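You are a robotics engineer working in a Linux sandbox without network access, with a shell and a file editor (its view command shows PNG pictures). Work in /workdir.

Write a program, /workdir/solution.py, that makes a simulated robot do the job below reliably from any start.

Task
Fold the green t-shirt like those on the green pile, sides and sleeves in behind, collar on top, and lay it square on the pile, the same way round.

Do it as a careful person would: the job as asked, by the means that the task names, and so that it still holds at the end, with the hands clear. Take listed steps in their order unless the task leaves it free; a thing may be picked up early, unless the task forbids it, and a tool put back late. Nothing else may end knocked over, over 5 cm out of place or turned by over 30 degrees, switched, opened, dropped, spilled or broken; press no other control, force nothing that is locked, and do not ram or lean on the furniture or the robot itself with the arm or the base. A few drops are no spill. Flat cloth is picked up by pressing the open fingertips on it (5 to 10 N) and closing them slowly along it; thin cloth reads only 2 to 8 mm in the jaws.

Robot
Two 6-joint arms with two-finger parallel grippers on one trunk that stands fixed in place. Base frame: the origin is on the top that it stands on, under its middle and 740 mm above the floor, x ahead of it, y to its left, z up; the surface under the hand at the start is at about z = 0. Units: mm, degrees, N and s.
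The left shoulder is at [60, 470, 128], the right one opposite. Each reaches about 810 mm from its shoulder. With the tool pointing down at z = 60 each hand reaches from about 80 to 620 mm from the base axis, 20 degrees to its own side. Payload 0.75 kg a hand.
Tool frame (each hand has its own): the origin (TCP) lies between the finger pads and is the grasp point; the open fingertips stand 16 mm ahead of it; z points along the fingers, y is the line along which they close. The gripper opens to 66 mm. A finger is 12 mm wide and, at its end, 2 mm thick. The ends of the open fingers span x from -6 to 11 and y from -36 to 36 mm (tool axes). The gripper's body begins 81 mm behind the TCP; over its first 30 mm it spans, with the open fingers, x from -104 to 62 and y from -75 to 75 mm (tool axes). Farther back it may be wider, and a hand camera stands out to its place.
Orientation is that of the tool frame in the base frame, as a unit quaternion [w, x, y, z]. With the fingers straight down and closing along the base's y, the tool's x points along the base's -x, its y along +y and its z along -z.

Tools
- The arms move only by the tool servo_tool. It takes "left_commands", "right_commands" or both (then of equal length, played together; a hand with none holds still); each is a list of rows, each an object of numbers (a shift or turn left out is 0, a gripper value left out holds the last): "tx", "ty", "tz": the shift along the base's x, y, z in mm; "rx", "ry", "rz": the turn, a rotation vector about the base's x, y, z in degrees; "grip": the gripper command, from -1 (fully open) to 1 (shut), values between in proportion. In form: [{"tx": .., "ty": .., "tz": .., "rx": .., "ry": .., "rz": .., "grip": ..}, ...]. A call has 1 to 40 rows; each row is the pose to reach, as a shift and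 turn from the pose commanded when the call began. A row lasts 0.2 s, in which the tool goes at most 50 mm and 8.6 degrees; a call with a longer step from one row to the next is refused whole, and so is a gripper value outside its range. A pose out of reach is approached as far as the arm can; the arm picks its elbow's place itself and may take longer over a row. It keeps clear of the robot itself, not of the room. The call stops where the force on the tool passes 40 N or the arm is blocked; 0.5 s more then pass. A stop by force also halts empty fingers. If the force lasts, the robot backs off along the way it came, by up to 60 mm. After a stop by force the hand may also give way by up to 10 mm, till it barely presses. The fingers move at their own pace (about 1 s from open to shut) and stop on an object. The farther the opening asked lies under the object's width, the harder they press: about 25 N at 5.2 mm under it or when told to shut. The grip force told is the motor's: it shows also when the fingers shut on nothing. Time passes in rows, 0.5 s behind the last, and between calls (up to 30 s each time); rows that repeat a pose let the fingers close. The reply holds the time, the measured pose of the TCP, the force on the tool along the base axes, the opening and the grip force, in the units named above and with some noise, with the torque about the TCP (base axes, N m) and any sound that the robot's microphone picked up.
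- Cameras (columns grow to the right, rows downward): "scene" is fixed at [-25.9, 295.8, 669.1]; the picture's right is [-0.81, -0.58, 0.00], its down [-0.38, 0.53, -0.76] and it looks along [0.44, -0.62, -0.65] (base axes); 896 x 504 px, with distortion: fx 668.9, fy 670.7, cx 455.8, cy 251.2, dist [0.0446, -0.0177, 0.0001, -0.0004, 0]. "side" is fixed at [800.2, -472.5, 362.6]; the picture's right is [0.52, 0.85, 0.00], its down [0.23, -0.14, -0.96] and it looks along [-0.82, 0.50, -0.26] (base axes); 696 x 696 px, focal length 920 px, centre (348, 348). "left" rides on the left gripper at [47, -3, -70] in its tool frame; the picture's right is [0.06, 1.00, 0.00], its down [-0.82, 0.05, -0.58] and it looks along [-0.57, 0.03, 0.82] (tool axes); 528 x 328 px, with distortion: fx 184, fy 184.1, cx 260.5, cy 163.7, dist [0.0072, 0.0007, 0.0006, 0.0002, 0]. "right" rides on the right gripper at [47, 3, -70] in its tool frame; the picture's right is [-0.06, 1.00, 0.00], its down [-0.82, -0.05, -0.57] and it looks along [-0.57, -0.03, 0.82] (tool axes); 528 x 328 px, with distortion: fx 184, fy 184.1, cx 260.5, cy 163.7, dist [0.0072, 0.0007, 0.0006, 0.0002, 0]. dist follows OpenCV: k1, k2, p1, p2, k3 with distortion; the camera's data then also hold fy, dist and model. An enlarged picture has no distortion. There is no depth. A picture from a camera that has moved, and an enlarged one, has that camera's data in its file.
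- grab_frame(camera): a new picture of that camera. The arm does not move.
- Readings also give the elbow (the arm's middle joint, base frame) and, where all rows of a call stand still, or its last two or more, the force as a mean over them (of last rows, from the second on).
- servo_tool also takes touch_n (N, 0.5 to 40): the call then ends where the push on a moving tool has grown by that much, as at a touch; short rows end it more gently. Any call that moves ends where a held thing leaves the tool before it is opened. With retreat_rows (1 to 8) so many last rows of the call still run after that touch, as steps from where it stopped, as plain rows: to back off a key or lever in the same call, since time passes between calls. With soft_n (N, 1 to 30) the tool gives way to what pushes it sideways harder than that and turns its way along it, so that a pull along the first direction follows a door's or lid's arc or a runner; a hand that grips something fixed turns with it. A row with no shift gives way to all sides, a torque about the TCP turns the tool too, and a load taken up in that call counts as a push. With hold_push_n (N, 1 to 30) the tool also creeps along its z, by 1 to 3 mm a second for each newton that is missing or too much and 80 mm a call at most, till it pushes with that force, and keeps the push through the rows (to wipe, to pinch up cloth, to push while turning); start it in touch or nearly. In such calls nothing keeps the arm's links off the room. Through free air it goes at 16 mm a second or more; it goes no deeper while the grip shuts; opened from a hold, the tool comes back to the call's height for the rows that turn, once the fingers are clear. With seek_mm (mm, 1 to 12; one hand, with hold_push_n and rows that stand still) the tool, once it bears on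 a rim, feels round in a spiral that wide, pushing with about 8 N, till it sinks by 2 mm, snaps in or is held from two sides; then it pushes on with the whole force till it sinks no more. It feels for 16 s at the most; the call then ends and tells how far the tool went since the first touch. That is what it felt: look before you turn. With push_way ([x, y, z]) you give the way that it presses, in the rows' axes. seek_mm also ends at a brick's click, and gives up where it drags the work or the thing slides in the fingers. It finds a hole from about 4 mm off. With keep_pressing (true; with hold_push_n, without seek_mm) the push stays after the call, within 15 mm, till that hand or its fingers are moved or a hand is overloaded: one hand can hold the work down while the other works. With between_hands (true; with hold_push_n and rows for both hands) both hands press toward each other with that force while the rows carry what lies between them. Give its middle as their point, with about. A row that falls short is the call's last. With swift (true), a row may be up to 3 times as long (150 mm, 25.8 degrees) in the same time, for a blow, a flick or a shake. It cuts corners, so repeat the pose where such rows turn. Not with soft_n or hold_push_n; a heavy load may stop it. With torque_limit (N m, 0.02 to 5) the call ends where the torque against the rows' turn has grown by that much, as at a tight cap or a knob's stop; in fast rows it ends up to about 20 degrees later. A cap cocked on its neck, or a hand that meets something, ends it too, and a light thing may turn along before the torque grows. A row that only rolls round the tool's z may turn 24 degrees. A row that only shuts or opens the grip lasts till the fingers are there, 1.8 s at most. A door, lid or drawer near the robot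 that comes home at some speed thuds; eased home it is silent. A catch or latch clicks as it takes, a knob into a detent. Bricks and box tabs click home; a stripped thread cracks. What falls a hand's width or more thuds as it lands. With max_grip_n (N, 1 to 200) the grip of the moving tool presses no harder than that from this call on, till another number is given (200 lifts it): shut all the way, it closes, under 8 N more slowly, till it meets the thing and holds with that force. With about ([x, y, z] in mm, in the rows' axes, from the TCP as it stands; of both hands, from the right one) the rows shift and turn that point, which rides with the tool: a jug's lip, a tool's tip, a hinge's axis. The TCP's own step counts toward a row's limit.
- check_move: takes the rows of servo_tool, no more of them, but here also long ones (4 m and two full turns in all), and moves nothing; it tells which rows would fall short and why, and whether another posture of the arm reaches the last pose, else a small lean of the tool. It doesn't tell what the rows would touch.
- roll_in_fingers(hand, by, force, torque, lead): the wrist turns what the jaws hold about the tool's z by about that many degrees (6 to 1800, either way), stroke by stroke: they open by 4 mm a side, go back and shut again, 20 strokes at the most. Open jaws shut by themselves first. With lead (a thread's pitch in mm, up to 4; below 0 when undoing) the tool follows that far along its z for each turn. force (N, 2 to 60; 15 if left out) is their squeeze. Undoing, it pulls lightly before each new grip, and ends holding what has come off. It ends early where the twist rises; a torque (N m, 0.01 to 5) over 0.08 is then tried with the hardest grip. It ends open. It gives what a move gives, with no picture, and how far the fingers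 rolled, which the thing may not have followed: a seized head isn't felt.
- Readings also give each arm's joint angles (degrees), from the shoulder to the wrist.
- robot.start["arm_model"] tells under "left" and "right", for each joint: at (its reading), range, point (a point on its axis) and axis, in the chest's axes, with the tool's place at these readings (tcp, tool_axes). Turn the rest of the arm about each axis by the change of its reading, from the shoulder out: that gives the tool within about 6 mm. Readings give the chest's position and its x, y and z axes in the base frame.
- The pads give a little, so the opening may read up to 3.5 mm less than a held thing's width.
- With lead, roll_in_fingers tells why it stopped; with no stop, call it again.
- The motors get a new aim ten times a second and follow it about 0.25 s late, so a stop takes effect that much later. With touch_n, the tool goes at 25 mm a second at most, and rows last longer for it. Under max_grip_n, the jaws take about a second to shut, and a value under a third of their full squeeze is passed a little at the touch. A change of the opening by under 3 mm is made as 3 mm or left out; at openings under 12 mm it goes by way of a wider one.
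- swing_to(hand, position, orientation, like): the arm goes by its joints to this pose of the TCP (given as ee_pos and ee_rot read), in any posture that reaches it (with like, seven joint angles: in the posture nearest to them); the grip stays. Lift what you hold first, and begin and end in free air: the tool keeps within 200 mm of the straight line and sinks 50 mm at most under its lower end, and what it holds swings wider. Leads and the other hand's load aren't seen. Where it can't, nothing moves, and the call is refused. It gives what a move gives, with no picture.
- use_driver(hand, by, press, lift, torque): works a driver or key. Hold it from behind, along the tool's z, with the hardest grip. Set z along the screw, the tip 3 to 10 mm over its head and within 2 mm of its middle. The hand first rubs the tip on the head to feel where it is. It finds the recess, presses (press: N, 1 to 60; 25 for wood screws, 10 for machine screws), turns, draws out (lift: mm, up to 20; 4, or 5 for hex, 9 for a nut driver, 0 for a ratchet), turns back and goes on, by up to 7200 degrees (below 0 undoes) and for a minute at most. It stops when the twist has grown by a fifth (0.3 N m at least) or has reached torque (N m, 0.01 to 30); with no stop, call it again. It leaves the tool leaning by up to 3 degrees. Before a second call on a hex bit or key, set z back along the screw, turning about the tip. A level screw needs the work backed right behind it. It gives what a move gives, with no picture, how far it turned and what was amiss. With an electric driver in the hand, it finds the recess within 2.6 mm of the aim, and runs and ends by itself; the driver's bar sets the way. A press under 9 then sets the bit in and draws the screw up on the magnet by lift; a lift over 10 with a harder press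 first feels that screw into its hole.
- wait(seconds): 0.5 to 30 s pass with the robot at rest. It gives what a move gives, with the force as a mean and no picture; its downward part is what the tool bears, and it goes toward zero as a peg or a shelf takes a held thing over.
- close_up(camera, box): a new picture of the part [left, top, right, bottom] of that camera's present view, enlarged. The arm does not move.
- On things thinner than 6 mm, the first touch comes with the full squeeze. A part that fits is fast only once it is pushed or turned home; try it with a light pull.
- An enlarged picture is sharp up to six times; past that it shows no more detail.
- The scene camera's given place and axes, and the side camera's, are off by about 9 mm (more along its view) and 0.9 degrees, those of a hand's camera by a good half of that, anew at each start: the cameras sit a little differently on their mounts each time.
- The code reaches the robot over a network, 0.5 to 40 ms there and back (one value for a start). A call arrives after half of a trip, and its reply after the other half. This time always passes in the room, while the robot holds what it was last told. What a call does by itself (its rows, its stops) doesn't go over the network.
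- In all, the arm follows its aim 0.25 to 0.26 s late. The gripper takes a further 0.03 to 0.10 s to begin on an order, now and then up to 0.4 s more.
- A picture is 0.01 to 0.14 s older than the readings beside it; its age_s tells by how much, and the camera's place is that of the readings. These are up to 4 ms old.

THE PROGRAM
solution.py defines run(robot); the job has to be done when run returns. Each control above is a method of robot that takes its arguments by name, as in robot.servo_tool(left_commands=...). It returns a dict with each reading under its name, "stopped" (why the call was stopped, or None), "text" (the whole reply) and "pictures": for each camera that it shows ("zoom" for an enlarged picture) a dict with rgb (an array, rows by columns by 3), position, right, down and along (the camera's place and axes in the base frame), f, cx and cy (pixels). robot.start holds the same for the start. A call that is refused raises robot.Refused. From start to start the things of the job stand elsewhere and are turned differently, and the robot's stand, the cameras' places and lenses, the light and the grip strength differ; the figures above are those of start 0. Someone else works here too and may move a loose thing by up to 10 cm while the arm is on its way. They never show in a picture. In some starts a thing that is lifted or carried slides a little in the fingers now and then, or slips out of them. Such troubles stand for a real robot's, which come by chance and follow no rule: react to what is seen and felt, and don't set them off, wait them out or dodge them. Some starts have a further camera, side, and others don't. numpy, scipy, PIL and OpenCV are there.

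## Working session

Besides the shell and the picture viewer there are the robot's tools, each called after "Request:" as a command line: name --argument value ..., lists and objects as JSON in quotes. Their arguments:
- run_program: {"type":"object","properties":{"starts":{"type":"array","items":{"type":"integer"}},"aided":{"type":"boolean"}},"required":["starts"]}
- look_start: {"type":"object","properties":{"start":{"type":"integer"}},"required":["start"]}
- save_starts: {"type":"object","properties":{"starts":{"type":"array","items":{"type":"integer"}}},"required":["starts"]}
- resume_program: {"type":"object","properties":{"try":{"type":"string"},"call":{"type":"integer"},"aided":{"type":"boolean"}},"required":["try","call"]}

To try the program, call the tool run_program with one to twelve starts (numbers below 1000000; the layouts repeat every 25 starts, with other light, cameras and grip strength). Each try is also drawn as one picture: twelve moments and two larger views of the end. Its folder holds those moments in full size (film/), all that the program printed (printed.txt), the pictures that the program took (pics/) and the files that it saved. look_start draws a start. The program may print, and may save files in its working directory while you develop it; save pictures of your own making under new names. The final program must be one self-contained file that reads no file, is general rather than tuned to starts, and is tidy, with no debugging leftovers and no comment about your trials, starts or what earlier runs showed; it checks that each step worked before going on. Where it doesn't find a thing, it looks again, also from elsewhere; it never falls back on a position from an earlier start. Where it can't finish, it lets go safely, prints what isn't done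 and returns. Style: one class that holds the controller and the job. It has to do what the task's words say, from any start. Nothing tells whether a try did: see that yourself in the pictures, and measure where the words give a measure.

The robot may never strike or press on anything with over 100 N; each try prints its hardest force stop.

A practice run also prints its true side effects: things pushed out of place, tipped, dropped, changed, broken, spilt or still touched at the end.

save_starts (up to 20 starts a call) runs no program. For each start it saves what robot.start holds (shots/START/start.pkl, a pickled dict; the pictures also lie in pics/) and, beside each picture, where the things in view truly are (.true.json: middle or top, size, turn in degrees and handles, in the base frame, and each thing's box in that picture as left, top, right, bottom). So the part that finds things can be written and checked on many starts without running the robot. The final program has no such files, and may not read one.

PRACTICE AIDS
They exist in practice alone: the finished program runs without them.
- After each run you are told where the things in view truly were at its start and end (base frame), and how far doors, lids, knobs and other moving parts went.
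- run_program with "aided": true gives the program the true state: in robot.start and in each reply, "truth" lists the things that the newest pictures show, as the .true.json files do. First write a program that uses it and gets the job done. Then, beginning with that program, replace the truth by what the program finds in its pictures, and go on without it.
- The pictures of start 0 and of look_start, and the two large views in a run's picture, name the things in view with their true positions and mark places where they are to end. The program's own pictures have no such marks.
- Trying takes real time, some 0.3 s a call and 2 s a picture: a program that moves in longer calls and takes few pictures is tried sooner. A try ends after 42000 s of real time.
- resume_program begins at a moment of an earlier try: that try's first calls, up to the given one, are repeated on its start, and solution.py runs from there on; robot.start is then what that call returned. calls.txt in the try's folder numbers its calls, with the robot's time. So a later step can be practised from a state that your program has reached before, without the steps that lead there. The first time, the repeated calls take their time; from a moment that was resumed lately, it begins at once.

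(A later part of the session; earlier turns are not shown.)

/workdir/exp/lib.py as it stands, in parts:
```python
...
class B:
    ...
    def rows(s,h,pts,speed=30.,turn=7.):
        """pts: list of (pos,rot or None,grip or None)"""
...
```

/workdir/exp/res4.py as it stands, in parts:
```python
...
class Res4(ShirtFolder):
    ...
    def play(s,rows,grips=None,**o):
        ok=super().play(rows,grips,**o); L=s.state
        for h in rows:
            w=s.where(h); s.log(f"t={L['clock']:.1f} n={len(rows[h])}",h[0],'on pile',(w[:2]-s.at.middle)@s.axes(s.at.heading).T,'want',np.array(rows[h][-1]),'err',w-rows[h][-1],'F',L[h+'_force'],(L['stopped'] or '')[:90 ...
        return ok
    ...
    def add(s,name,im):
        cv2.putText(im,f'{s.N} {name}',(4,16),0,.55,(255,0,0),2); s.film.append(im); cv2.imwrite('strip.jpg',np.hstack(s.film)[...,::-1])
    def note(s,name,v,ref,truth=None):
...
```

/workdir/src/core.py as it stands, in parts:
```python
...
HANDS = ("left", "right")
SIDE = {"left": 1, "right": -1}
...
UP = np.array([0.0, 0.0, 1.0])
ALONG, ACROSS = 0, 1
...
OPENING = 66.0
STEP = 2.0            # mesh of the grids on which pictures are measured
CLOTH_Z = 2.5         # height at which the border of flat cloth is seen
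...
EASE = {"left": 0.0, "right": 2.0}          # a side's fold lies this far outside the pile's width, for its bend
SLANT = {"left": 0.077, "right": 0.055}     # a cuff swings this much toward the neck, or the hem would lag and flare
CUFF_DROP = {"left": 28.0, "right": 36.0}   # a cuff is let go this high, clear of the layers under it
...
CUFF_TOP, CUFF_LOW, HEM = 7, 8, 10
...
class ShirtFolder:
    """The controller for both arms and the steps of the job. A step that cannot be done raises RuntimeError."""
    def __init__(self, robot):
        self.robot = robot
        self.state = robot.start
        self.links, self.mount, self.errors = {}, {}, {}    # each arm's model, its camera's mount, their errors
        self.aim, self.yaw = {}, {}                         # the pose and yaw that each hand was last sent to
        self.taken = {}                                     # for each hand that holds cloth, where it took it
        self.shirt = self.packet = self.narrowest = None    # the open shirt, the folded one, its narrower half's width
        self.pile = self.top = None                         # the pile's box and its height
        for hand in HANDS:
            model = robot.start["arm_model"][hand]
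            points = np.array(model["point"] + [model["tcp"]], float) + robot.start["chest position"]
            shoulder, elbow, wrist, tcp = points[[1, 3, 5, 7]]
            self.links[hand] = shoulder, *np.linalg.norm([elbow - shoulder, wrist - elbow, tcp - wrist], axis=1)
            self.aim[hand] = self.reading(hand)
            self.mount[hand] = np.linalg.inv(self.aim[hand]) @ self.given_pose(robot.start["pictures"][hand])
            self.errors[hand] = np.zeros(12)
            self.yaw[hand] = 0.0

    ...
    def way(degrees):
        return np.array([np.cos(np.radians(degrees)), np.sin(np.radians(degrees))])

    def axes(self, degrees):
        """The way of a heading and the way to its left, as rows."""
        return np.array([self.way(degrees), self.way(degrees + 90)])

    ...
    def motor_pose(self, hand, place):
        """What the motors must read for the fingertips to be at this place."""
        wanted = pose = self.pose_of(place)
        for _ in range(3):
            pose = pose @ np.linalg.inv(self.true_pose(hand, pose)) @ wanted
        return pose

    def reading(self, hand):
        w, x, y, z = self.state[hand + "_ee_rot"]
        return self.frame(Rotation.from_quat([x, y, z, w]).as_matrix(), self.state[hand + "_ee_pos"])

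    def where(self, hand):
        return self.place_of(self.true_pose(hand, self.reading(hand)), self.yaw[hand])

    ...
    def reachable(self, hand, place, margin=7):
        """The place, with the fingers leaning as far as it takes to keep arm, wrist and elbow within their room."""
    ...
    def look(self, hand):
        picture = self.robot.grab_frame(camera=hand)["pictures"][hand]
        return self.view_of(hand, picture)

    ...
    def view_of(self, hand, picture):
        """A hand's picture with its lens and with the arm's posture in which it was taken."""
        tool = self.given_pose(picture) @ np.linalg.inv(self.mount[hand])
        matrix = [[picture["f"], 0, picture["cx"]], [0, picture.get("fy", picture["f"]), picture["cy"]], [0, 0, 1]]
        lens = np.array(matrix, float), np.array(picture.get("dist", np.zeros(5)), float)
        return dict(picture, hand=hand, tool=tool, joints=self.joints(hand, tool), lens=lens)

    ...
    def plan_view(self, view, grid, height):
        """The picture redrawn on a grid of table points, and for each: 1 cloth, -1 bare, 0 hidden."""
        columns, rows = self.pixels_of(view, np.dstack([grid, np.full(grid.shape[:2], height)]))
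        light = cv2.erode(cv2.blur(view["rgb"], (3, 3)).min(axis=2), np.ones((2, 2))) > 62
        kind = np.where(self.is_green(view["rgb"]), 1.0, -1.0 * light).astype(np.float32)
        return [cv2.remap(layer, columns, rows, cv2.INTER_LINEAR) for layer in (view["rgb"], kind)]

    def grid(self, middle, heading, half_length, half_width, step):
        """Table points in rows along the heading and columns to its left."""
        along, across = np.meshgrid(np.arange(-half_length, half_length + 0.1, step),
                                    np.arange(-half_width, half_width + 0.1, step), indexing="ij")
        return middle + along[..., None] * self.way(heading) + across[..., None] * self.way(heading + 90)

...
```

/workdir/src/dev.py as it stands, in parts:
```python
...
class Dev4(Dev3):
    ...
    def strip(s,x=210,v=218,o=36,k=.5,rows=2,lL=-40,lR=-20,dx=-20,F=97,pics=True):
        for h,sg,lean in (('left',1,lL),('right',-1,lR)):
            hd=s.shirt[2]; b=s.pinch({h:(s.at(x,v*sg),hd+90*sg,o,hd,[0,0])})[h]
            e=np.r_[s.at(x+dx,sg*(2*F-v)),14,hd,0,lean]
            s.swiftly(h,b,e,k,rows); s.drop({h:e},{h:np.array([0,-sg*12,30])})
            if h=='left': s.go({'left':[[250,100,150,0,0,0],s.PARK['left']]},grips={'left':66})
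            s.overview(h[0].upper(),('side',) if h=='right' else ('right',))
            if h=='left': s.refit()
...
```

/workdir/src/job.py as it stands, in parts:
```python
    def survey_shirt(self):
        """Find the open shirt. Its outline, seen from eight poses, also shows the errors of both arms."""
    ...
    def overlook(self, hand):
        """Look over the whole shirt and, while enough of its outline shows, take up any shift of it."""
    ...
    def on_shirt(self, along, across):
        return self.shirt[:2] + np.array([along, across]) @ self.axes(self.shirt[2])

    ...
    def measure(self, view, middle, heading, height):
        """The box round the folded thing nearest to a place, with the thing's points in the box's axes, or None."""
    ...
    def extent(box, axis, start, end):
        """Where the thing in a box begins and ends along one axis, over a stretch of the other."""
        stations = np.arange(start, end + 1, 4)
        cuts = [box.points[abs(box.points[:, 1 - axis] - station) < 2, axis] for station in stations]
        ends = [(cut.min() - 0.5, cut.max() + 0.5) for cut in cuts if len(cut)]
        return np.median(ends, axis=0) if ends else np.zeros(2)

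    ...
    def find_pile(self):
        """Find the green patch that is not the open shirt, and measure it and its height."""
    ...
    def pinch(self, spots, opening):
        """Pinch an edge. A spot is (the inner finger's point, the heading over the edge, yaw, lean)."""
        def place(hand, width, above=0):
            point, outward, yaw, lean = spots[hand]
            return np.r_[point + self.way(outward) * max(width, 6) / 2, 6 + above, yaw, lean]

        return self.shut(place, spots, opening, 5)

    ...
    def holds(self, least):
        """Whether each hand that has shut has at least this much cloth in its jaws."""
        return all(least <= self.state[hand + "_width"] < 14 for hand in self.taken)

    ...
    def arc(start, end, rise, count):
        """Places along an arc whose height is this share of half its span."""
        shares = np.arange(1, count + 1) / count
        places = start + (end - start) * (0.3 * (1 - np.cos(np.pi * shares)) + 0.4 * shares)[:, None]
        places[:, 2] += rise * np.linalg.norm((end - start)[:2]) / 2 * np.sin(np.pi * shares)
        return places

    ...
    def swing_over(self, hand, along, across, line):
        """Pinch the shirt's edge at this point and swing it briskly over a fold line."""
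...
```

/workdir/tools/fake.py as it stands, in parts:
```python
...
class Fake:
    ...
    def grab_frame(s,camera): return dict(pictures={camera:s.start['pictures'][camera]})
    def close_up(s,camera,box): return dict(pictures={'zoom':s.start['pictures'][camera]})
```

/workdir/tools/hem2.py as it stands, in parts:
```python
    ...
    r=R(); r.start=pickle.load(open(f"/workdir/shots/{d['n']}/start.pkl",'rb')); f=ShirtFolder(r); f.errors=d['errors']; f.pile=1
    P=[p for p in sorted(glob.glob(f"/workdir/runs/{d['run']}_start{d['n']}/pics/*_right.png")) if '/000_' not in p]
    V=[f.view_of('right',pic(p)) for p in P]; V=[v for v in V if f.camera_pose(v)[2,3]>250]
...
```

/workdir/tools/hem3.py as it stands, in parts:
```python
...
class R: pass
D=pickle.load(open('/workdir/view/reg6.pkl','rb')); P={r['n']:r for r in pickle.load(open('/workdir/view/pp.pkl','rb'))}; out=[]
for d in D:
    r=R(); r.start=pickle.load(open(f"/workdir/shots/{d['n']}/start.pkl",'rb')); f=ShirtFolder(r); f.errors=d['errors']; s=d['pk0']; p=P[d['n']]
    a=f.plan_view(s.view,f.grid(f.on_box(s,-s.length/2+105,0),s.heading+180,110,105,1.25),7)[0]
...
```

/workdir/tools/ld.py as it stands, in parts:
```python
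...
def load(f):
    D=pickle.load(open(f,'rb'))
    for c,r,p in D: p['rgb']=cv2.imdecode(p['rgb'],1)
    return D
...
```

View /workdir/view/m.jpg

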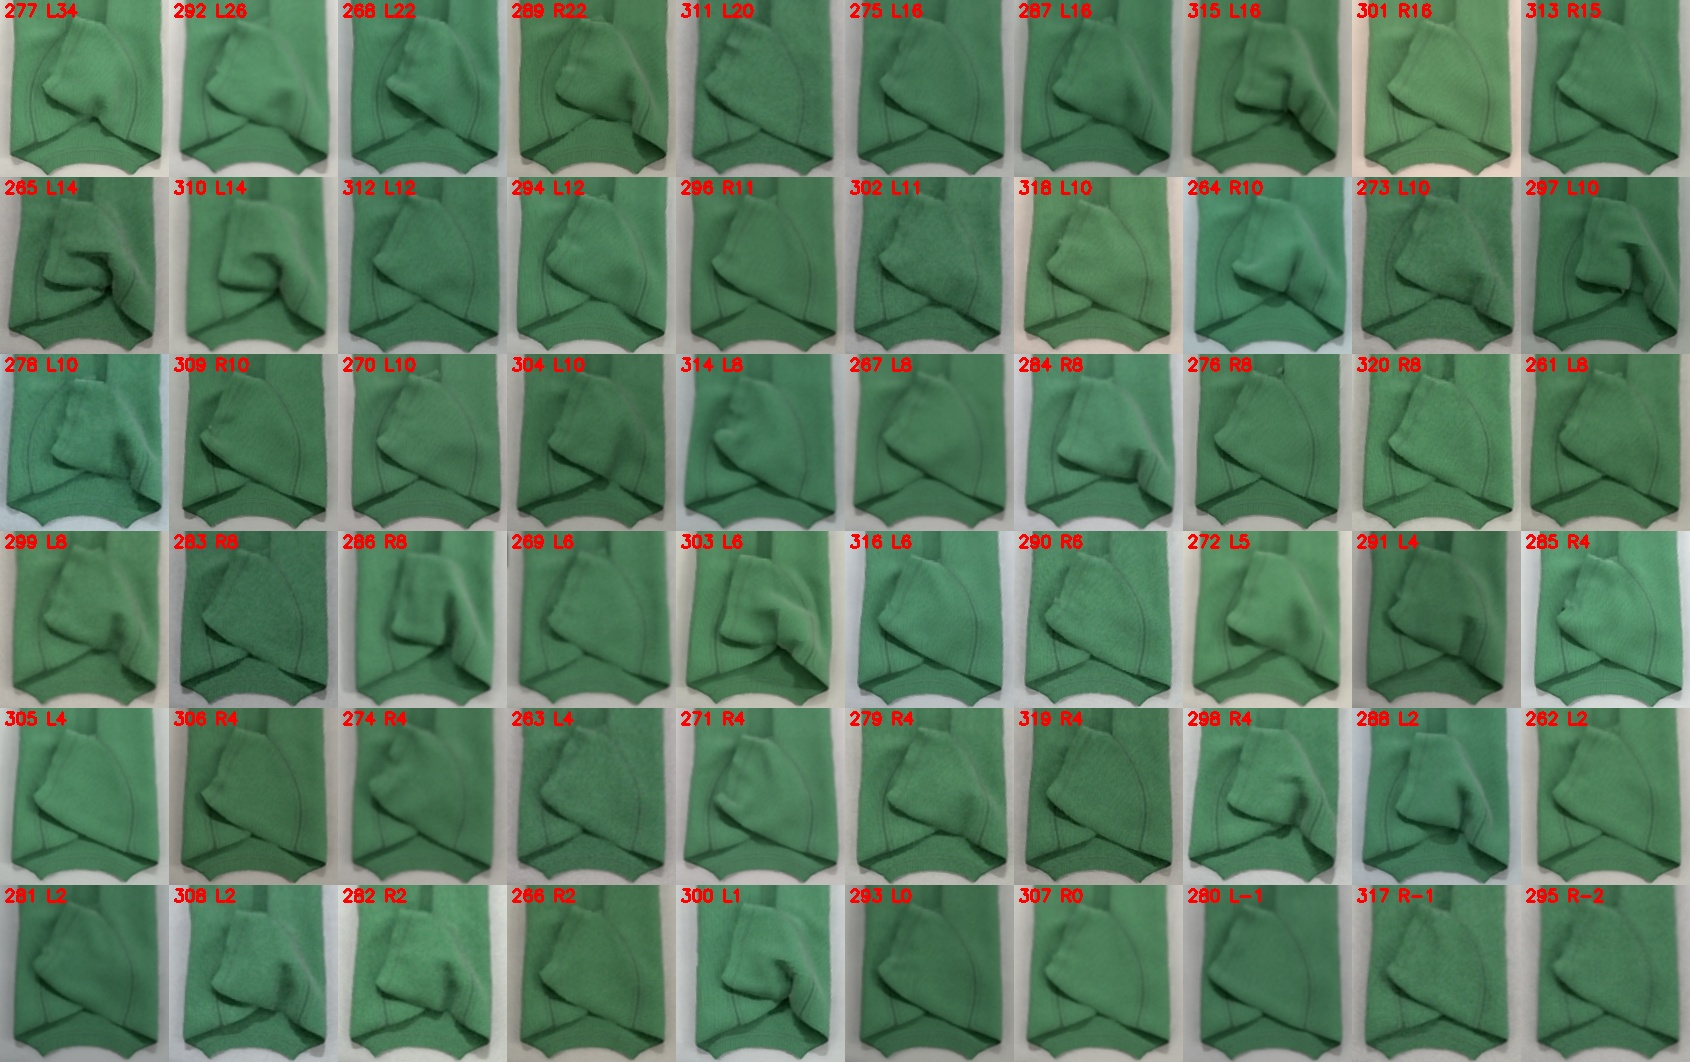

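```bash
cd /workdir && cat > tools/state5.py <<'EOF'
# calibration of earlier tries, keyed by the right camera's place at the look before the right side's fold
import sys,glob,json,pickle,numpy as np,cv2
from multiprocessing import Pool
exec(open('/workdir/src/final_084.py').read())
class R: pass
def pic(p):
    d=json.load(open(p[:-4]+'.json')); d['rgb']=cv2.imread(p)[...,::-1].copy(); return d
def one(d):
    n=int(d.split('start')[-1]); r=R(); r.start=pickle.load(open(f'/workdir/shots/{n}/start.pkl','rb'))
    P=[p for p in sorted(glob.glob(d+'/pics/*.png')) if '/000_' not in p]; it=iter(P)
    f=ShirtFolder(r); f.park=lambda *a:None; f.look_from=lambda h,p: f.view_of(h,pic(next(it)))
    f.survey_shirt(); f.find_pile(); f.overlook('left'); f.overlook('left'); f.overlook('right')
    p=P[len(P)-len(list(it))-1]; f.pile.view=None
    return n,dict(links=f.links,mount=f.mount,errors=f.errors,top=f.top,pile=f.pile,shirt=f.shirt,cam=np.array(pic(p)['position']),call=p[-13:],run=d[-12:])
if __name__=='__main__':
    ds=[glob.glob(f'/workdir/runs/0[78]?_start{n}')[0] for n in sys.argv[1:]]
    with Pool(4) as p: D=dict(p.map(one,ds))
    pickle.dump(D,open('/workdir/view/states5.pkl','wb')); print([(d['run'],d['call']) for d in D.values()])
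EOF
python3 tools/state5.py 310 315 297 303 300 308 298 309 311 316
cat > exp/res5.py <<'EOF'

import pickle
class Res5(ShirtFolder):
    def __init__(s,robot):
        A=pickle.load(open('/workdir/view/states5.pkl','rb'))
        n=min(A,key=lambda n:np.linalg.norm(A[n]['cam']-robot.start['pictures']['right']['position'])); S=A[n]
        s.N=n; s.robot=robot; s.state=robot.start; s.links,s.mount,s.errors,s.top,s.pile,s.shirt=[S[k] for k in('links','mount','errors','top','pile','shirt')]
        s.taken={}; s.aim={h:s.reading(h) for h in HANDS}; s.yaw={'left':-20.,'right':0.}; s.film=[]; s.f=open('log.txt','w')
    def log(s,*a):
        with np.printoptions(precision=1,suppress=True,linewidth=200): print(*a,file=s.f,flush=True)
    def play(s,rows,grips=None,**o):
        ok=super().play(rows,grips,**o); L=s.state
        for h in rows:
            w=s.where(h); s.log(f"t={L['clock']:.1f} n={len(rows[h])}",h[0],'want',np.array(rows[h][-1]),'err',w-rows[h][-1],'w',L[h+'_width'],(L['stopped'] or '')[:90])
        return ok
    def near(s,name,point,size=130,cams=('scene',)):
        for cam in cams:
            try: p=s.robot.grab_frame(camera=cam)['pictures'][cam]
            except Exception: continue
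            q=np.array(point)-p['position']; z=q@p['along']
            x,y=p['cx']+p['f']*(q@p['right'])/z,p['cy']+p['f']*(q@p['down'])/z; w=p['f']*size/z
            H,W=p['rgb'].shape[:2]; b=[int(max(0,x-w)),int(max(0,y-.7*w)),int(min(W,x+w)),int(min(H,y+.7*w))]
            try: im=cv2.resize(s.robot.close_up(camera=cam,box=b)['pictures']['zoom']['rgb'],(420,300),interpolation=cv2.INTER_AREA)
            except Exception: continue
            s.add(name,im)
    def add(s,name,im):
        im=np.uint8(255*(im/255.)**.7); cv2.putText(im,f'{s.N} {name}',(4,16),0,.55,(255,0,0),2); s.film.append(im); cv2.imwrite('strip.jpg',np.hstack(s.film)[...,::-1])
    def swing(s):
        half=s.shirt[3:].reshape(-1,2); cuff=half[CUFF_TOP]+0.43*(half[CUFF_LOW]-half[CUFF_TOP])-[0,20]
        s.swing_over('right',*cuff,s.pile.width/2+EASE['right'])
    def result(s,name='end'):
        v=s.overlook('right'); b=s.measure(v,s.shirt[:2],s.shirt[2],7)
        pts=(b.middle+b.points@s.axes(b.heading)-s.shirt[:2])@s.axes(s.shirt[2]).T
        print(s.N,name,'right fold',[round(-s.extent(SimpleNamespace(points=pts),ACROSS,a,a+40)[0]-s.pile.width/2-2) for a in(-180,-100,0,160)])
        s.add(name,s.plan_view(v,s.grid(s.on_shirt(-90,0),s.shirt[2]+180,149.5,125,1.),7)[0])
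EOF
cat > exp/f1.py <<'EOF'
class X(Res5):
    def let_go(s,shift):
        P=np.r_[s.on_shirt(-120,0),20]
        s.near('held',P,cams=('scene','side')); s.add('hand',cv2.resize(s.look('right')['rgb'][20:320,50:470],(420,300)))
        super().let_go(shift); s.near('off',P)
def run(robot):
    s=X(robot); s.swing(); s.result()
EOF
cat > tools/rb5.sh <<'EOF'
cd /workdir; cat src/core.py src/job.py exp/res5.py exp/$1.py > solution.py; python3 -c "compile(open('solution.py').read(),'s','exec')"
EOF
bash tools/rb5.sh f1
```

```text
[('086_start310', '067_right.png'), ('086_start315', '070_right.png'), ('084_start297', '068_right.png'), ('084_start303', '067_right.png'), ('084_start300', '066_right.png'), ('084_start308', '070_right.png'), ('084_start298', '070_right.png'), ('086_start309', '070_right.png'), ('086_start311', '068_right.png'), ('086_start316', '070_right.png')]
```

Request:
resume_program --try "086_start310" --call 67

```text
start 310: the program ran to its end; ended at 109 s after 15 calls; force stops 0; side effects: none; picture: runs/088_start310/film.png
truly, at the start (base frame, mm): green t-shirt middle [279.0, -100.0, 2.0], its own corners (two of the hem, then the upper outer ends) [[510.0, 67.0, 2.0], [510.0, -266.0, 2.0], [164.0, -352.0, 3.0], [164.0, 152.0, 3.0]], the middle of its top edge [76.0, -100.0, 2.0], 100% lying open; folded green t-shirt middle [384.0, 286.0, 31.0], turned 98.0 degrees; folded green t-shirt middle [382.0, 289.0, 10.0], turned 96.0 degrees
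truly, at the end (base frame, mm): green t-shirt middle [277.0, -104.0, 8.0], its own corners (two of the hem, then the upper outer ends) [[507.0, -75.0, 8.0], [505.0, -139.0, 8.0], [148.0, -68.0, 16.0], [179.0, -116.0, 10.0]], the middle of its top edge [79.0, -102.0, 2.0], 49% lying open; folded green t-shirt middle [384.0, 286.0, 31.0], turned 98.0 degrees; folded green t-shirt middle [382.0, 289.0, 10.0], turned 96.0 degrees
310 end right fold [6, 2, -2, -2]
```

Request:
resume_program --try "086_start315" --call 70

```text
start 315: the program ran to its end; ended at 112 s after 15 calls; force stops 0; side effects: none; picture: runs/089_start315/film.png
truly, at the start (base frame, mm): green t-shirt middle [279.0, -100.0, 2.0], its own corners (two of the hem, then the upper outer ends) [[510.0, 67.0, 2.0], [510.0, -266.0, 2.0], [164.0, -352.0, 3.0], [164.0, 152.0, 3.0]], the middle of its top edge [76.0, -100.0, 2.0], 100% lying open; folded green t-shirt middle [287.0, 329.0, 31.0], turned 74.0 degrees; folded green t-shirt middle [292.0, 337.0, 10.0], turned 72.0 degrees
truly, at the end (base frame, mm): green t-shirt middle [277.0, -106.0, 8.0], its own corners (two of the hem, then the upper outer ends) [[504.0, -83.0, 8.0], [509.0, -142.0, 9.0], [151.0, -75.0, 20.0], [168.0, -117.0, 23.0]], the middle of its top edge [79.0, -104.0, 2.0], 51% lying open; folded green t-shirt middle [287.0, 329.0, 31.0], turned 74.0 degrees; folded green t-shirt middle [292.0, 337.0, 10.0], turned 72.0 degrees
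310 end right fold [8, 12, 12, 14]
```

Request:
resume_program --try "086_start309" --call 70

```text
start 309: the program ran to its end; ended at 118 s after 15 calls; force stops 0; side effects: none; picture: runs/090_start309/film.png
truly, at the start (base frame, mm): green t-shirt middle [279.0, -100.0, 2.0], its own corners (two of the hem, then the upper outer ends) [[510.0, 67.0, 2.0], [510.0, -266.0, 2.0], [164.0, -352.0, 3.0], [164.0, 152.0, 3.0]], the middle of its top edge [76.0, -100.0, 2.0], 100% lying open; folded green t-shirt middle [271.0, 291.0, 31.0], turned 74.0 degrees; folded green t-shirt middle [276.0, 298.0, 10.0], turned 71.0 degrees
truly, at the end (base frame, mm): green t-shirt middle [277.0, -100.0, 7.0], its own corners (two of the hem, then the upper outer ends) [[507.0, -79.0, 8.0], [507.0, -125.0, 8.0], [163.0, -40.0, 25.0], [163.0, -161.0, 12.0]], the middle of its top edge [80.0, -98.0, 2.0], 49% lying open; folded green t-shirt middle [271.0, 291.0, 31.0], turned 74.0 degrees; folded green t-shirt middle [276.0, 298.0, 10.0], turned 71.0 degrees
311 end right fold [5, 11, 17, 35]
```

```bash
cd /workdir && cp src/final_084.py solution.py && for r in 086_start310 086_start315 086_start309; do echo $r; sed -n 64,74p runs/$r/calls.txt | tr '\n' ';'; echo; ls runs/$r/pics | grep -E '^0(6|7).*png' | tr '\n' ' '; echo; done; for r in 088_start310 089_start315 090_start309; do echo $r; ls runs/$r/pics | tr '\n' ' '; echo; python3 -c "
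import json,glob
p=sorted(glob.glob('runs/$r/pics/*_right.json'))[0]; print(p,json.load(open(p))['position'])"; done; python3 -c "
import pickle
from types import SimpleNamespace
A=pickle.load(open('view/states5.pkl','rb')); print({n:(a['cam'].tolist(),a['call']) for n,a in A.items()})"
```

```text
086_start310
64 94.6 s grab_frame;65 95.5 s servo_tool;66 96.5 s wait;67 96.5 s grab_frame;68 99.8 s servo_tool;69 100.8 s wait;70 100.8 s grab_frame;71 100.8 s grab_frame;72 103.5 s servo_tool;73 104.5 s wait;74 104.5 s grab_frame;
062_left.png 067_right.png 078_right.png 
086_start315
64 94.2 s servo_tool;65 95.7 s servo_tool;66 96.7 s wait;67 96.7 s grab_frame;68 97.8 s servo_tool;69 98.8 s wait;70 98.8 s grab_frame;71 102.2 s servo_tool;72 103.2 s wait;73 103.2 s grab_frame;74 103.2 s grab_frame;
065_left.png 070_right.png 
086_start309
64 100.3 s servo_tool;65 101.8 s servo_tool;66 102.8 s wait;67 102.8 s grab_frame;68 103.7 s servo_tool;69 104.7 s wait;70 104.7 s grab_frame;71 108.0 s servo_tool;72 109.0 s wait;73 109.0 s grab_frame;74 109.0 s grab_frame;
065_left.png 070_right.png 
088_start310
082_right.json 082_right.png 087_scene.json 087_scene.png 088_zoom.json 088_zoom.png 089_side.json 089_side.png 090_zoom.json 090_zoom.png 091_right.json 091_right.png 094_scene.json 094_scene.png 095_zoom.json 095_zoom.png 098_right.json 098_right.png 
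runs/088_start310/pics/082_right.json [80.4, -102.4, 383.0]
089_start315
086_right.json 086_right.png 091_scene.json 091_scene.png 092_zoom.json 092_zoom.png 093_side.json 093_side.png 094_zoom.json 094_zoom.png 095_right.json 095_right.png 098_scene.json 098_scene.png 099_zoom.json 099_zoom.png 102_right.json 102_right.png 
runs/089_start315/pics/086_right.json [79.2, -97.8, 376.8]
090_start309
085_right.json 085_right.png 090_scene.json 090_scene.png 091_zoom.json 091_zoom.png 092_side.json 092_side.png 093_zoom.json 093_zoom.png 094_right.json 094_right.png 097_scene.json 097_scene.png 098_zoom.json 098_zoom.png 101_right.json 101_right.png 
runs/090_start309/pics/085_right.json [78.9, -90.4, 377.3]
{310: ([78.4, -102.8, 376.6], '067_right.png'), 315: ([81.1, -94.4, 370.0], '070_right.png'), 297: ([77.1, -94.6, 370.2], '068_right.png'), 303: ([86.3, -90.1, 365.6], '067_right.png'), 300: ([79.0, -91.2, 365.0], '066_right.png'), 308: ([82.4, -91.4, 363.8], '070_right.png'), 298: ([79.3, -87.1, 367.3], '070_right.png'), 309: ([77.5, -87.2, 371.7], '070_right.png'), 311: ([77.2, -93.3, 373.3], '068_right.png'), 316: ([88.5, -84.8, 366.7], '070_right.png')}
```

```bash
cd /workdir && cat > tools/callof.py <<'EOF'
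import pickle,glob
from types import SimpleNamespace
A=pickle.load(open('/workdir/view/states5.pkl','rb'))
for n,a in A.items():
    d='/workdir/runs/'+a['run']; P=[p[-13:].lstrip('/') for p in sorted(glob.glob(d+'/pics/*.png')) if '/000_' not in p]
    C=[l.split()[0] for l in open(d+'/calls.txt') if 'grab_frame' in l]
    print(a['run'],'call',C[P.index(a['call'])],len(P),len(C))
EOF
python3 tools/callof.py; bash tools/rb5.sh f1
```

```text
086_start310 call 55 30 30
086_start315 call 58 34 34
084_start297 call 55 33 33
084_start303 call 55 30 30
084_start300 call 55 31 31
084_start308 call 58 31 31
084_start298 call 58 31 31
086_start309 call 58 33 33
086_start311 call 55 31 31
086_start316 call 58 31 31
```

Request:
resume_program --try "086_start310" --call 55

```text
start 310: the program ran to its end; ended at 95 s after 16 calls; force stops 0; side effects: none; picture: runs/091_start310/film.png
truly, at the start (base frame, mm): green t-shirt middle [279.0, -100.0, 2.0], its own corners (two of the hem, then the upper outer ends) [[510.0, 67.0, 2.0], [510.0, -266.0, 2.0], [164.0, -352.0, 3.0], [164.0, 152.0, 3.0]], the middle of its top edge [76.0, -100.0, 2.0], 100% lying open; folded green t-shirt middle [384.0, 286.0, 31.0], turned 98.0 degrees; folded green t-shirt middle [382.0, 289.0, 10.0], turned 96.0 degrees
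truly, at the end (base frame, mm): green t-shirt middle [277.0, -102.0, 8.0], its own corners (two of the hem, then the upper outer ends) [[507.0, -75.0, 8.0], [505.0, -127.0, 8.0], [147.0, -66.0, 17.0], [179.0, -118.0, 9.0]], the middle of its top edge [79.0, -102.0, 2.0], 48% lying open; folded green t-shirt middle [384.0, 286.0, 31.0], turned 98.0 degrees; folded green t-shirt middle [382.0, 289.0, 10.0], turned 96.0 degrees
310 end right fold [2, 0, -6, -10]
```

Request:
resume_program --try "086_start315" --call 58

```text
start 315: the program ran to its end; ended at 97 s after 16 calls; force stops 0; side effects: none; picture: runs/092_start315/film.png
truly, at the start (base frame, mm): green t-shirt middle [279.0, -100.0, 2.0], its own corners (two of the hem, then the upper outer ends) [[510.0, 67.0, 2.0], [510.0, -266.0, 2.0], [164.0, -352.0, 3.0], [164.0, 152.0, 3.0]], the middle of its top edge [76.0, -100.0, 2.0], 100% lying open; folded green t-shirt middle [287.0, 329.0, 31.0], turned 74.0 degrees; folded green t-shirt middle [292.0, 337.0, 10.0], turned 72.0 degrees
truly, at the end (base frame, mm): green t-shirt middle [276.0, -106.0, 7.0], its own corners (two of the hem, then the upper outer ends) [[504.0, -83.0, 8.0], [508.0, -136.0, 12.0], [158.0, -62.0, 19.0], [170.0, -123.0, 23.0]], the middle of its top edge [79.0, -104.0, 2.0], 51% lying open; folded green t-shirt middle [287.0, 329.0, 31.0], turned 74.0 degrees; folded green t-shirt middle [292.0, 337.0, 10.0], turned 72.0 degrees
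315 end right fold [11, 7, 3, 1]
```

Request:
resume_program --try "086_start309" --call 58

```text
start 309: the program ran to its end; ended at 105 s after 16 calls; force stops 0; side effects: none; picture: runs/093_start309/film.png
truly, at the start (base frame, mm): green t-shirt middle [279.0, -100.0, 2.0], its own corners (two of the hem, then the upper outer ends) [[510.0, 67.0, 2.0], [510.0, -266.0, 2.0], [164.0, -352.0, 3.0], [164.0, 152.0, 3.0]], the middle of its top edge [76.0, -100.0, 2.0], 100% lying open; folded green t-shirt middle [271.0, 291.0, 31.0], turned 74.0 degrees; folded green t-shirt middle [276.0, 298.0, 10.0], turned 71.0 degrees
truly, at the end (base frame, mm): green t-shirt middle [277.0, -103.0, 7.0], its own corners (two of the hem, then the upper outer ends) [[507.0, -79.0, 8.0], [507.0, -139.0, 8.0], [155.0, -63.0, 21.0], [161.0, -157.0, 13.0]], the middle of its top edge [80.0, -98.0, 2.0], 52% lying open; folded green t-shirt middle [271.0, 291.0, 31.0], turned 74.0 degrees; folded green t-shirt middle [276.0, 298.0, 10.0], turned 71.0 degrees
309 end right fold [8, 4, 4, 2]
```

```bash
cd /workdir && cat > tools/strips.py <<'EOF'
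import sys,glob,cv2,numpy as np
ds=sorted(glob.glob('/workdir/runs/*_start*'))[-int(sys.argv[1]):]; cols=int(sys.argv[2]) if len(sys.argv)>2 else 1
R=[cv2.imread(d+'/strip.jpg') for d in ds]; W=max(r.shape[1] for r in R)
R=[cv2.copyMakeBorder(r,0,0,0,W-r.shape[1],0) for r in R]; R+=[R[0]*0]*(-len(R)%cols)
im=np.vstack([np.hstack(R[i:i+cols]) for i in range(0,len(R),cols)]); k=min(1,1900/im.shape[1])
cv2.imwrite('/workdir/view/m.jpg',cv2.resize(im,None,fx=k,fy=k,interpolation=cv2.INTER_AREA))
EOF
python3 tools/strips.py 3; for d in $(ls -d runs/*_start* | tail -3); do echo $d; cut -c1-170 $d/log.txt | sed -n 3,6p; done
```

```text
runs/091_start310
t=87.7 n=10 r want [ 210.2 -325.     6.    -0.6    0.     0. ] err [-1.3 -3.9 -4.9 -0.   0.2  0. ] w 2.0 
t=89.0 n=3 r want [198.6 -63.4  36.   -0.6  -0.2 -20. ] err [-4.4 -3.8 -0.2  0.4 -0.4 -0.9] w 2.0 
t=91.2 n=6 r want [198.7 -51.4  66.   -0.6  -0.2 -20. ] err [-1.3 -4.9  0.8 -0.6 -0.4 -0.6] w 36.0 
t=92.2 n=2 r want [198.7 -51.4 116.   -0.6  -0.2 -20. ] err [-0.5 -0.4 -9.1  0.1 -0.6 -1.4] w 36.0 
runs/092_start315
t=89.7 n=10 r want [ 209.9 -321.1    6.    -0.6    0.     0. ] err [ 1.5 -2.7 -4.7 -0.5  0.3 -0. ] w 2.3 
t=91.1 n=3 r want [198.7 -64.4  36.   -0.6  -0.2 -20. ] err [ 0.4 -4.1  0.5  0.2 -0.4 -1. ] w 1.9 
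t=93.4 n=6 r want [198.9 -52.4  66.   -0.6  -0.2 -20. ] err [ 2.1 -3.5 -0.  -0.4 -0.3 -1.1] w 35.7 
t=94.3 n=2 r want [198.9 -52.4 116.   -0.6  -0.2 -20. ] err [ -0.2  -0.5 -11.9   0.2  -0.3  -1.5] w 35.7 
runs/093_start309
t=97.9 n=10 r want [ 207.7 -320.1    6.    -1.1    0.     0. ] err [ 2.3 -2.2 -3.9 -0.3  0.1 -0.1] w 2.7 
t=99.3 n=3 r want [198.3 -60.2  36.   -1.1  -0.4 -20. ] err [ 0.8 -2.7  0.3 -0.1 -0.4 -1.1] w 2.7 
t=101.5 n=6 r want [198.5 -48.2  66.   -1.1  -0.4 -20. ] err [ 2.5 -2.8  0.4 -0.6 -0.1 -1.2] w 35.5 
t=102.4 n=2 r want [198.5 -48.2 116.   -1.1  -0.4 -20. ] err [  0.9  -0.1 -11.8  -0.3  -0.6  -1.6] w 35.5 
```

View /workdir/view/m.jpg

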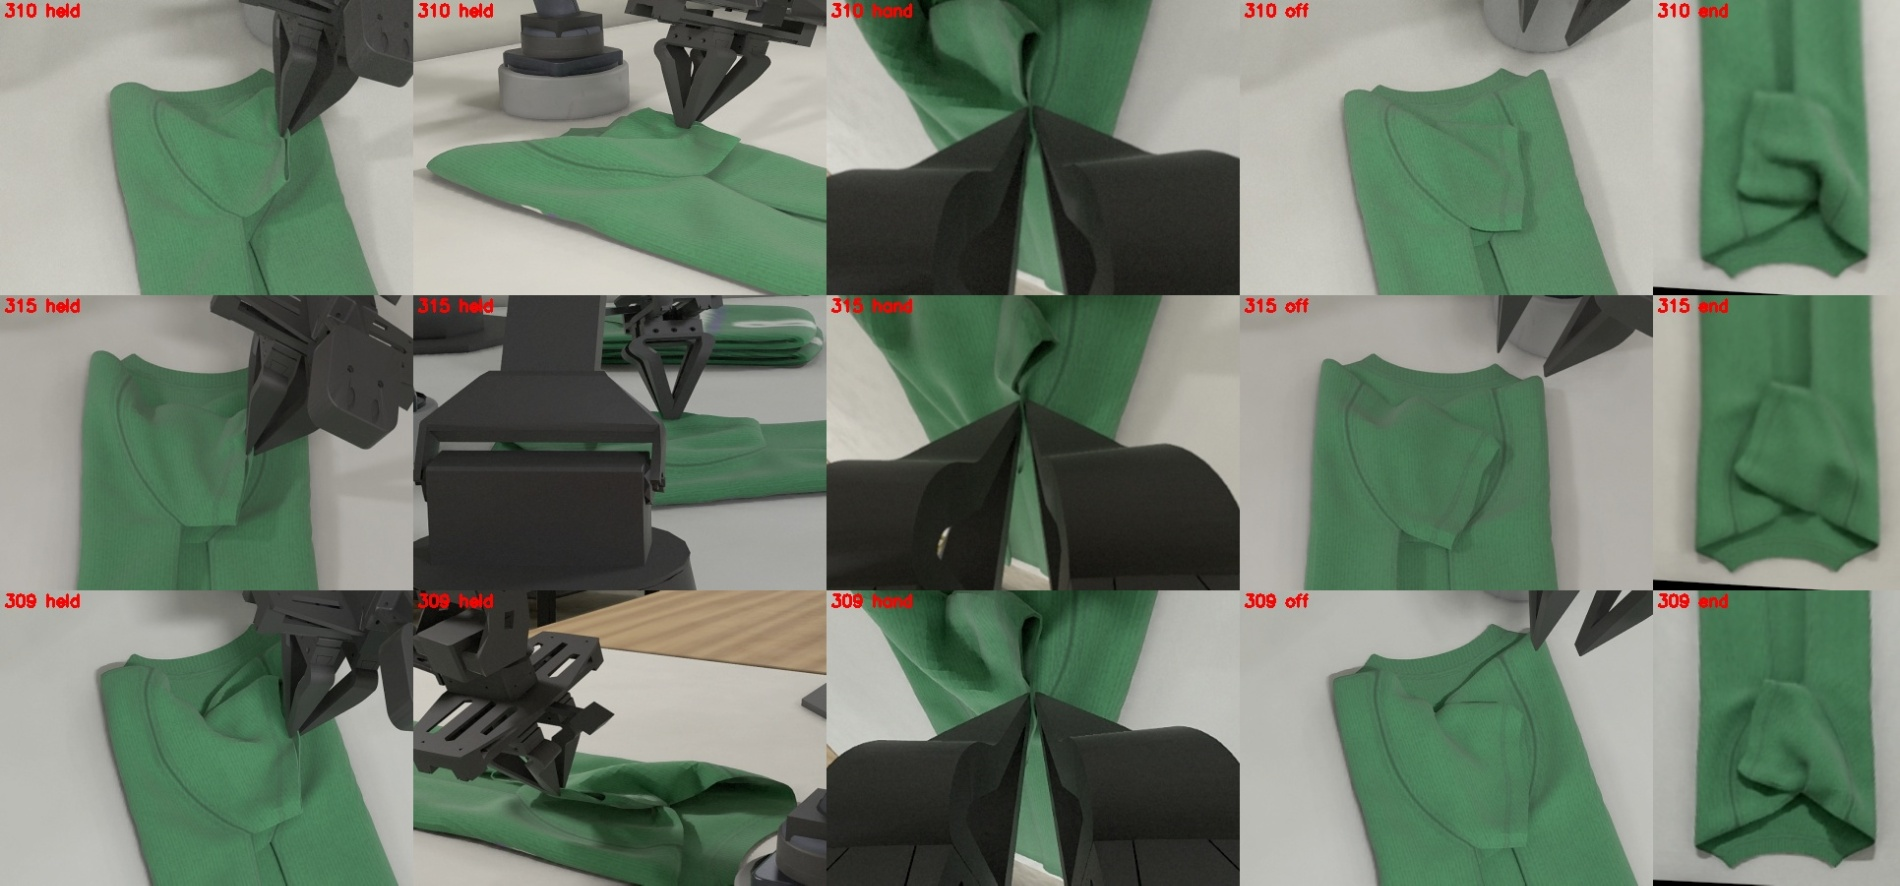

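```bash
cd /workdir && cat > exp/f2.py <<'EOF'
TWIST=30
class X(Res5):
    def swing_over(self, hand, along, across, line):
        side, heading = SIDE[hand], self.shirt[2]
        spot = self.on_shirt(along, side * across), heading + 90 * side, heading, [0, 0]
        if not (self.pinch({hand: spot}, 36) and self.holds(0.8)):
            self.let_go(25 * UP); print('no hold')
            return
        span, lean = 2 * (across - line), {"left": -40, "right": -20}[hand]
        start = self.taken[hand]
        end = self.reachable(hand, np.r_[self.on_shirt(along - SLANT[hand] * span, side * (across - span)),
                                         CUFF_DROP[hand], heading+side*TWIST, lean * self.way(heading + 90)], 0)
        last, rows = self.aim[hand][:3, 3], []
        for place, share in zip([*self.arc(start, end, 0.5, 2), end], (0.5, 1, 1)):
            place = np.r_[place[:3], start[3:] + (end[3:] - start[3:]) * share]
            step = self.motor_pose(hand, place)[:3, 3] - last
            place[:3] -= step * max(0, 1 - 147 / max(np.linalg.norm(step), 1))
            last = self.motor_pose(hand, place)[:3, 3]
            rows.append(place)
        self.play({hand: rows}, swift=True)
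        self.let_go(np.r_[-12 * side * self.way(heading + 90), 30])
def run(robot):
    s=X(robot); s.swing(); s.result('tw%d'%TWIST)
EOF
bash tools/rb5.sh f2
```

```text
(no output)
```

Request:
resume_program --try "086_start310" --call 55

```text
start 310: the program ran to its end; ended at 95 s after 9 calls; force stops 0; side effects: none; picture: runs/094_start310/film.png
truly, at the start (base frame, mm): green t-shirt middle [279.0, -100.0, 2.0], its own corners (two of the hem, then the upper outer ends) [[510.0, 67.0, 2.0], [510.0, -266.0, 2.0], [164.0, -352.0, 3.0], [164.0, 152.0, 3.0]], the middle of its top edge [76.0, -100.0, 2.0], 100% lying open; folded green t-shirt middle [384.0, 286.0, 31.0], turned 98.0 degrees; folded green t-shirt middle [382.0, 289.0, 10.0], turned 96.0 degrees
truly, at the end (base frame, mm): green t-shirt middle [276.0, -103.0, 8.0], its own corners (two of the hem, then the upper outer ends) [[507.0, -75.0, 8.0], [504.0, -140.0, 8.0], [149.0, -63.0, 18.0], [179.0, -118.0, 9.0]], the middle of its top edge [79.0, -100.0, 2.0], 50% lying open; folded green t-shirt middle [384.0, 286.0, 31.0], turned 98.0 degrees; folded green t-shirt middle [382.0, 289.0, 10.0], turned 96.0 degrees
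310 tw30 right fold [6, 4, -2, -2]
```

Request:
resume_program --try "086_start315" --call 58

```text
start 315: the program ran to its end; ended at 97 s after 9 calls; force stops 0; side effects: none; picture: runs/095_start315/film.png
truly, at the start (base frame, mm): green t-shirt middle [279.0, -100.0, 2.0], its own corners (two of the hem, then the upper outer ends) [[510.0, 67.0, 2.0], [510.0, -266.0, 2.0], [164.0, -352.0, 3.0], [164.0, 152.0, 3.0]], the middle of its top edge [76.0, -100.0, 2.0], 100% lying open; folded green t-shirt middle [287.0, 329.0, 31.0], turned 74.0 degrees; folded green t-shirt middle [292.0, 337.0, 10.0], turned 72.0 degrees
truly, at the end (base frame, mm): green t-shirt middle [276.0, -104.0, 7.0], its own corners (two of the hem, then the upper outer ends) [[504.0, -83.0, 8.0], [509.0, -133.0, 13.0], [155.0, -57.0, 17.0], [167.0, -108.0, 20.0]], the middle of its top edge [79.0, -103.0, 2.0], 52% lying open; folded green t-shirt middle [287.0, 329.0, 31.0], turned 74.0 degrees; folded green t-shirt middle [292.0, 337.0, 10.0], turned 72.0 degrees
315 tw30 right fold [7, 3, 1, -1]
```

Request:
resume_program --try "086_start309" --call 58

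```text
start 309: the program ran to its end; ended at 100 s after 9 calls; force stops 0; side effects: none; picture: runs/096_start309/film.png
truly, at the start (base frame, mm): green t-shirt middle [279.0, -100.0, 2.0], its own corners (two of the hem, then the upper outer ends) [[510.0, 67.0, 2.0], [510.0, -266.0, 2.0], [164.0, -352.0, 3.0], [164.0, 152.0, 3.0]], the middle of its top edge [76.0, -100.0, 2.0], 100% lying open; folded green t-shirt middle [271.0, 291.0, 31.0], turned 74.0 degrees; folded green t-shirt middle [276.0, 298.0, 10.0], turned 71.0 degrees
truly, at the end (base frame, mm): green t-shirt middle [277.0, -101.0, 7.0], its own corners (two of the hem, then the upper outer ends) [[507.0, -79.0, 8.0], [506.0, -134.0, 8.0], [165.0, -44.0, 23.0], [162.0, -162.0, 12.0]], the middle of its top edge [80.0, -99.0, 2.0], 50% lying open; folded green t-shirt middle [271.0, 291.0, 31.0], turned 74.0 degrees; folded green t-shirt middle [276.0, 298.0, 10.0], turned 71.0 degrees
309 tw30 right fold [8, 2, -2, -4]
```

Request:
resume_program --try "084_start297" --call 55

```text
start 297: the program ran to its end; ended at 104 s after 9 calls; force stops 0; side effects: none; picture: runs/097_start297/film.png
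truly, at the start (base frame, mm): green t-shirt middle [279.0, -100.0, 2.0], its own corners (two of the hem, then the upper outer ends) [[510.0, 67.0, 2.0], [511.0, -266.0, 2.0], [164.0, -352.0, 3.0], [164.0, 153.0, 3.0]], the middle of its top edge [76.0, -100.0, 2.0], 100% lying open; folded green t-shirt middle [338.0, 300.0, 31.0], turned 92.0 degrees; folded green t-shirt middle [338.0, 308.0, 10.0], turned 90.0 degrees
truly, at the end (base frame, mm): green t-shirt middle [276.0, -103.0, 8.0], its own corners (two of the hem, then the upper outer ends) [[504.0, -79.0, 8.0], [509.0, -143.0, 8.0], [153.0, -66.0, 17.0], [170.0, -107.0, 9.0]], the middle of its top edge [79.0, -99.0, 2.0], 52% lying open; folded green t-shirt middle [338.0, 300.0, 31.0], turned 92.0 degrees; folded green t-shirt middle [338.0, 308.0, 10.0], turned 90.0 degrees
297 tw30 right fold [8, 4, 2, 2]
```

Request:
resume_program --try "084_start303" --call 55

```text
start 303: the program ran to its end; ended at 95 s after 9 calls; force stops 0; side effects: none; picture: runs/098_start303/film.png
truly, at the start (base frame, mm): green t-shirt middle [279.0, -100.0, 2.0], its own corners (two of the hem, then the upper outer ends) [[510.0, 67.0, 2.0], [511.0, -266.0, 2.0], [164.0, -352.0, 3.0], [164.0, 153.0, 3.0]], the middle of its top edge [76.0, -100.0, 2.0], 100% lying open; folded green t-shirt middle [350.0, 247.0, 31.0], turned 94.0 degrees; folded green t-shirt middle [348.0, 253.0, 10.0], turned 92.0 degrees
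truly, at the end (base frame, mm): green t-shirt middle [275.0, -100.0, 7.0], its own corners (two of the hem, then the upper outer ends) [[502.0, -87.0, 11.0], [507.0, -125.0, 8.0], [162.0, -37.0, 21.0], [161.0, -149.0, 17.0]], the middle of its top edge [80.0, -100.0, 2.0], 49% lying open; folded green t-shirt middle [350.0, 247.0, 31.0], turned 94.0 degrees; folded green t-shirt middle [348.0, 253.0, 10.0], turned 92.0 degrees
303 tw30 right fold [0, -2, -8, -8]
```

Request:
resume_program --try "084_start300" --call 55

```text
start 300: the program ran to its end; ended at 95 s after 9 calls; force stops 0; side effects: none; picture: runs/099_start300/film.png
truly, at the start (base frame, mm): green t-shirt middle [279.0, -100.0, 2.0], its own corners (two of the hem, then the upper outer ends) [[510.0, 67.0, 2.0], [510.0, -266.0, 2.0], [164.0, -352.0, 3.0], [164.0, 152.0, 3.0]], the middle of its top edge [76.0, -100.0, 2.0], 100% lying open; folded green t-shirt middle [388.0, 282.0, 31.0], turned 80.0 degrees; folded green t-shirt middle [391.0, 294.0, 10.0], turned 77.0 degrees
truly, at the end (base frame, mm): green t-shirt middle [277.0, -106.0, 8.0], its own corners (two of the hem, then the upper outer ends) [[507.0, -88.0, 8.0], [505.0, -153.0, 8.0], [162.0, -54.0, 19.0], [180.0, -118.0, 9.0]], the middle of its top edge [79.0, -99.0, 2.0], 51% lying open; folded green t-shirt middle [388.0, 282.0, 31.0], turned 80.0 degrees; folded green t-shirt middle [391.0, 294.0, 10.0], turned 77.0 degrees
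300 tw30 right fold [7, 5, 3, -1]
```

```bash
cd /workdir; python3 tools/strips.py 6 6
```

```text
(no output)
```

View /workdir/view/m.jpg

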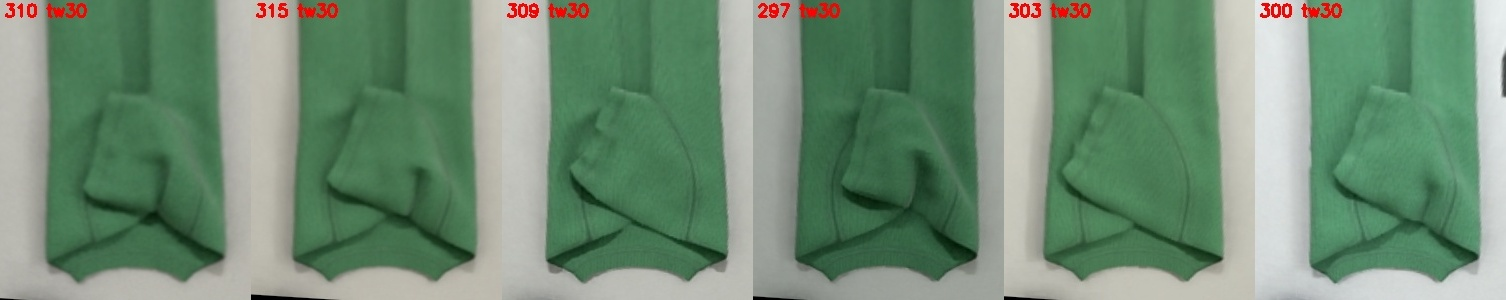

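```bash
cd /workdir && cp src/final_084.py solution.py && cat > tools/hem4.py <<'EOF'
import pickle,glob,json,numpy as np,cv2
exec(open('/workdir/src/final_084.py').read())
class R: pass
def pic(p):
    d=json.load(open(p[:-4]+'.json')); d['rgb']=cv2.imread(p)[...,::-1].copy(); return d
D=pickle.load(open('/workdir/view/reg6.pkl','rb')); out=[]
for d in D[-40:]:
    r=R(); r.start=pickle.load(open(f"/workdir/shots/{d['n']}/start.pkl",'rb')); f=ShirtFolder(r); f.errors=d['errors']; f.shirt=d['shirt']
    P=[p for p in sorted(glob.glob(f"/workdir/runs/{d['run']}_start{d['n']}/pics/*_right.png")) if '/000_' not in p]
    a=f.plan_view(f.view_of('right',pic(P[5])),f.grid(f.on_shirt(-110,0),f.shirt[2]+180,125,115,1.25),7)[0]
    im=np.uint8(255*(a/255.)**.7); cv2.putText(im,'%d'%d['n'],(4,16),0,.55,(255,0,0),2); out.append(im)
cv2.imwrite('/workdir/view/m.jpg',np.vstack([np.hstack(out[i:i+10]) for i in range(0,40,10)])[...,::-1])
EOF
python3 tools/hem4.py
```

```text
(no output)
```

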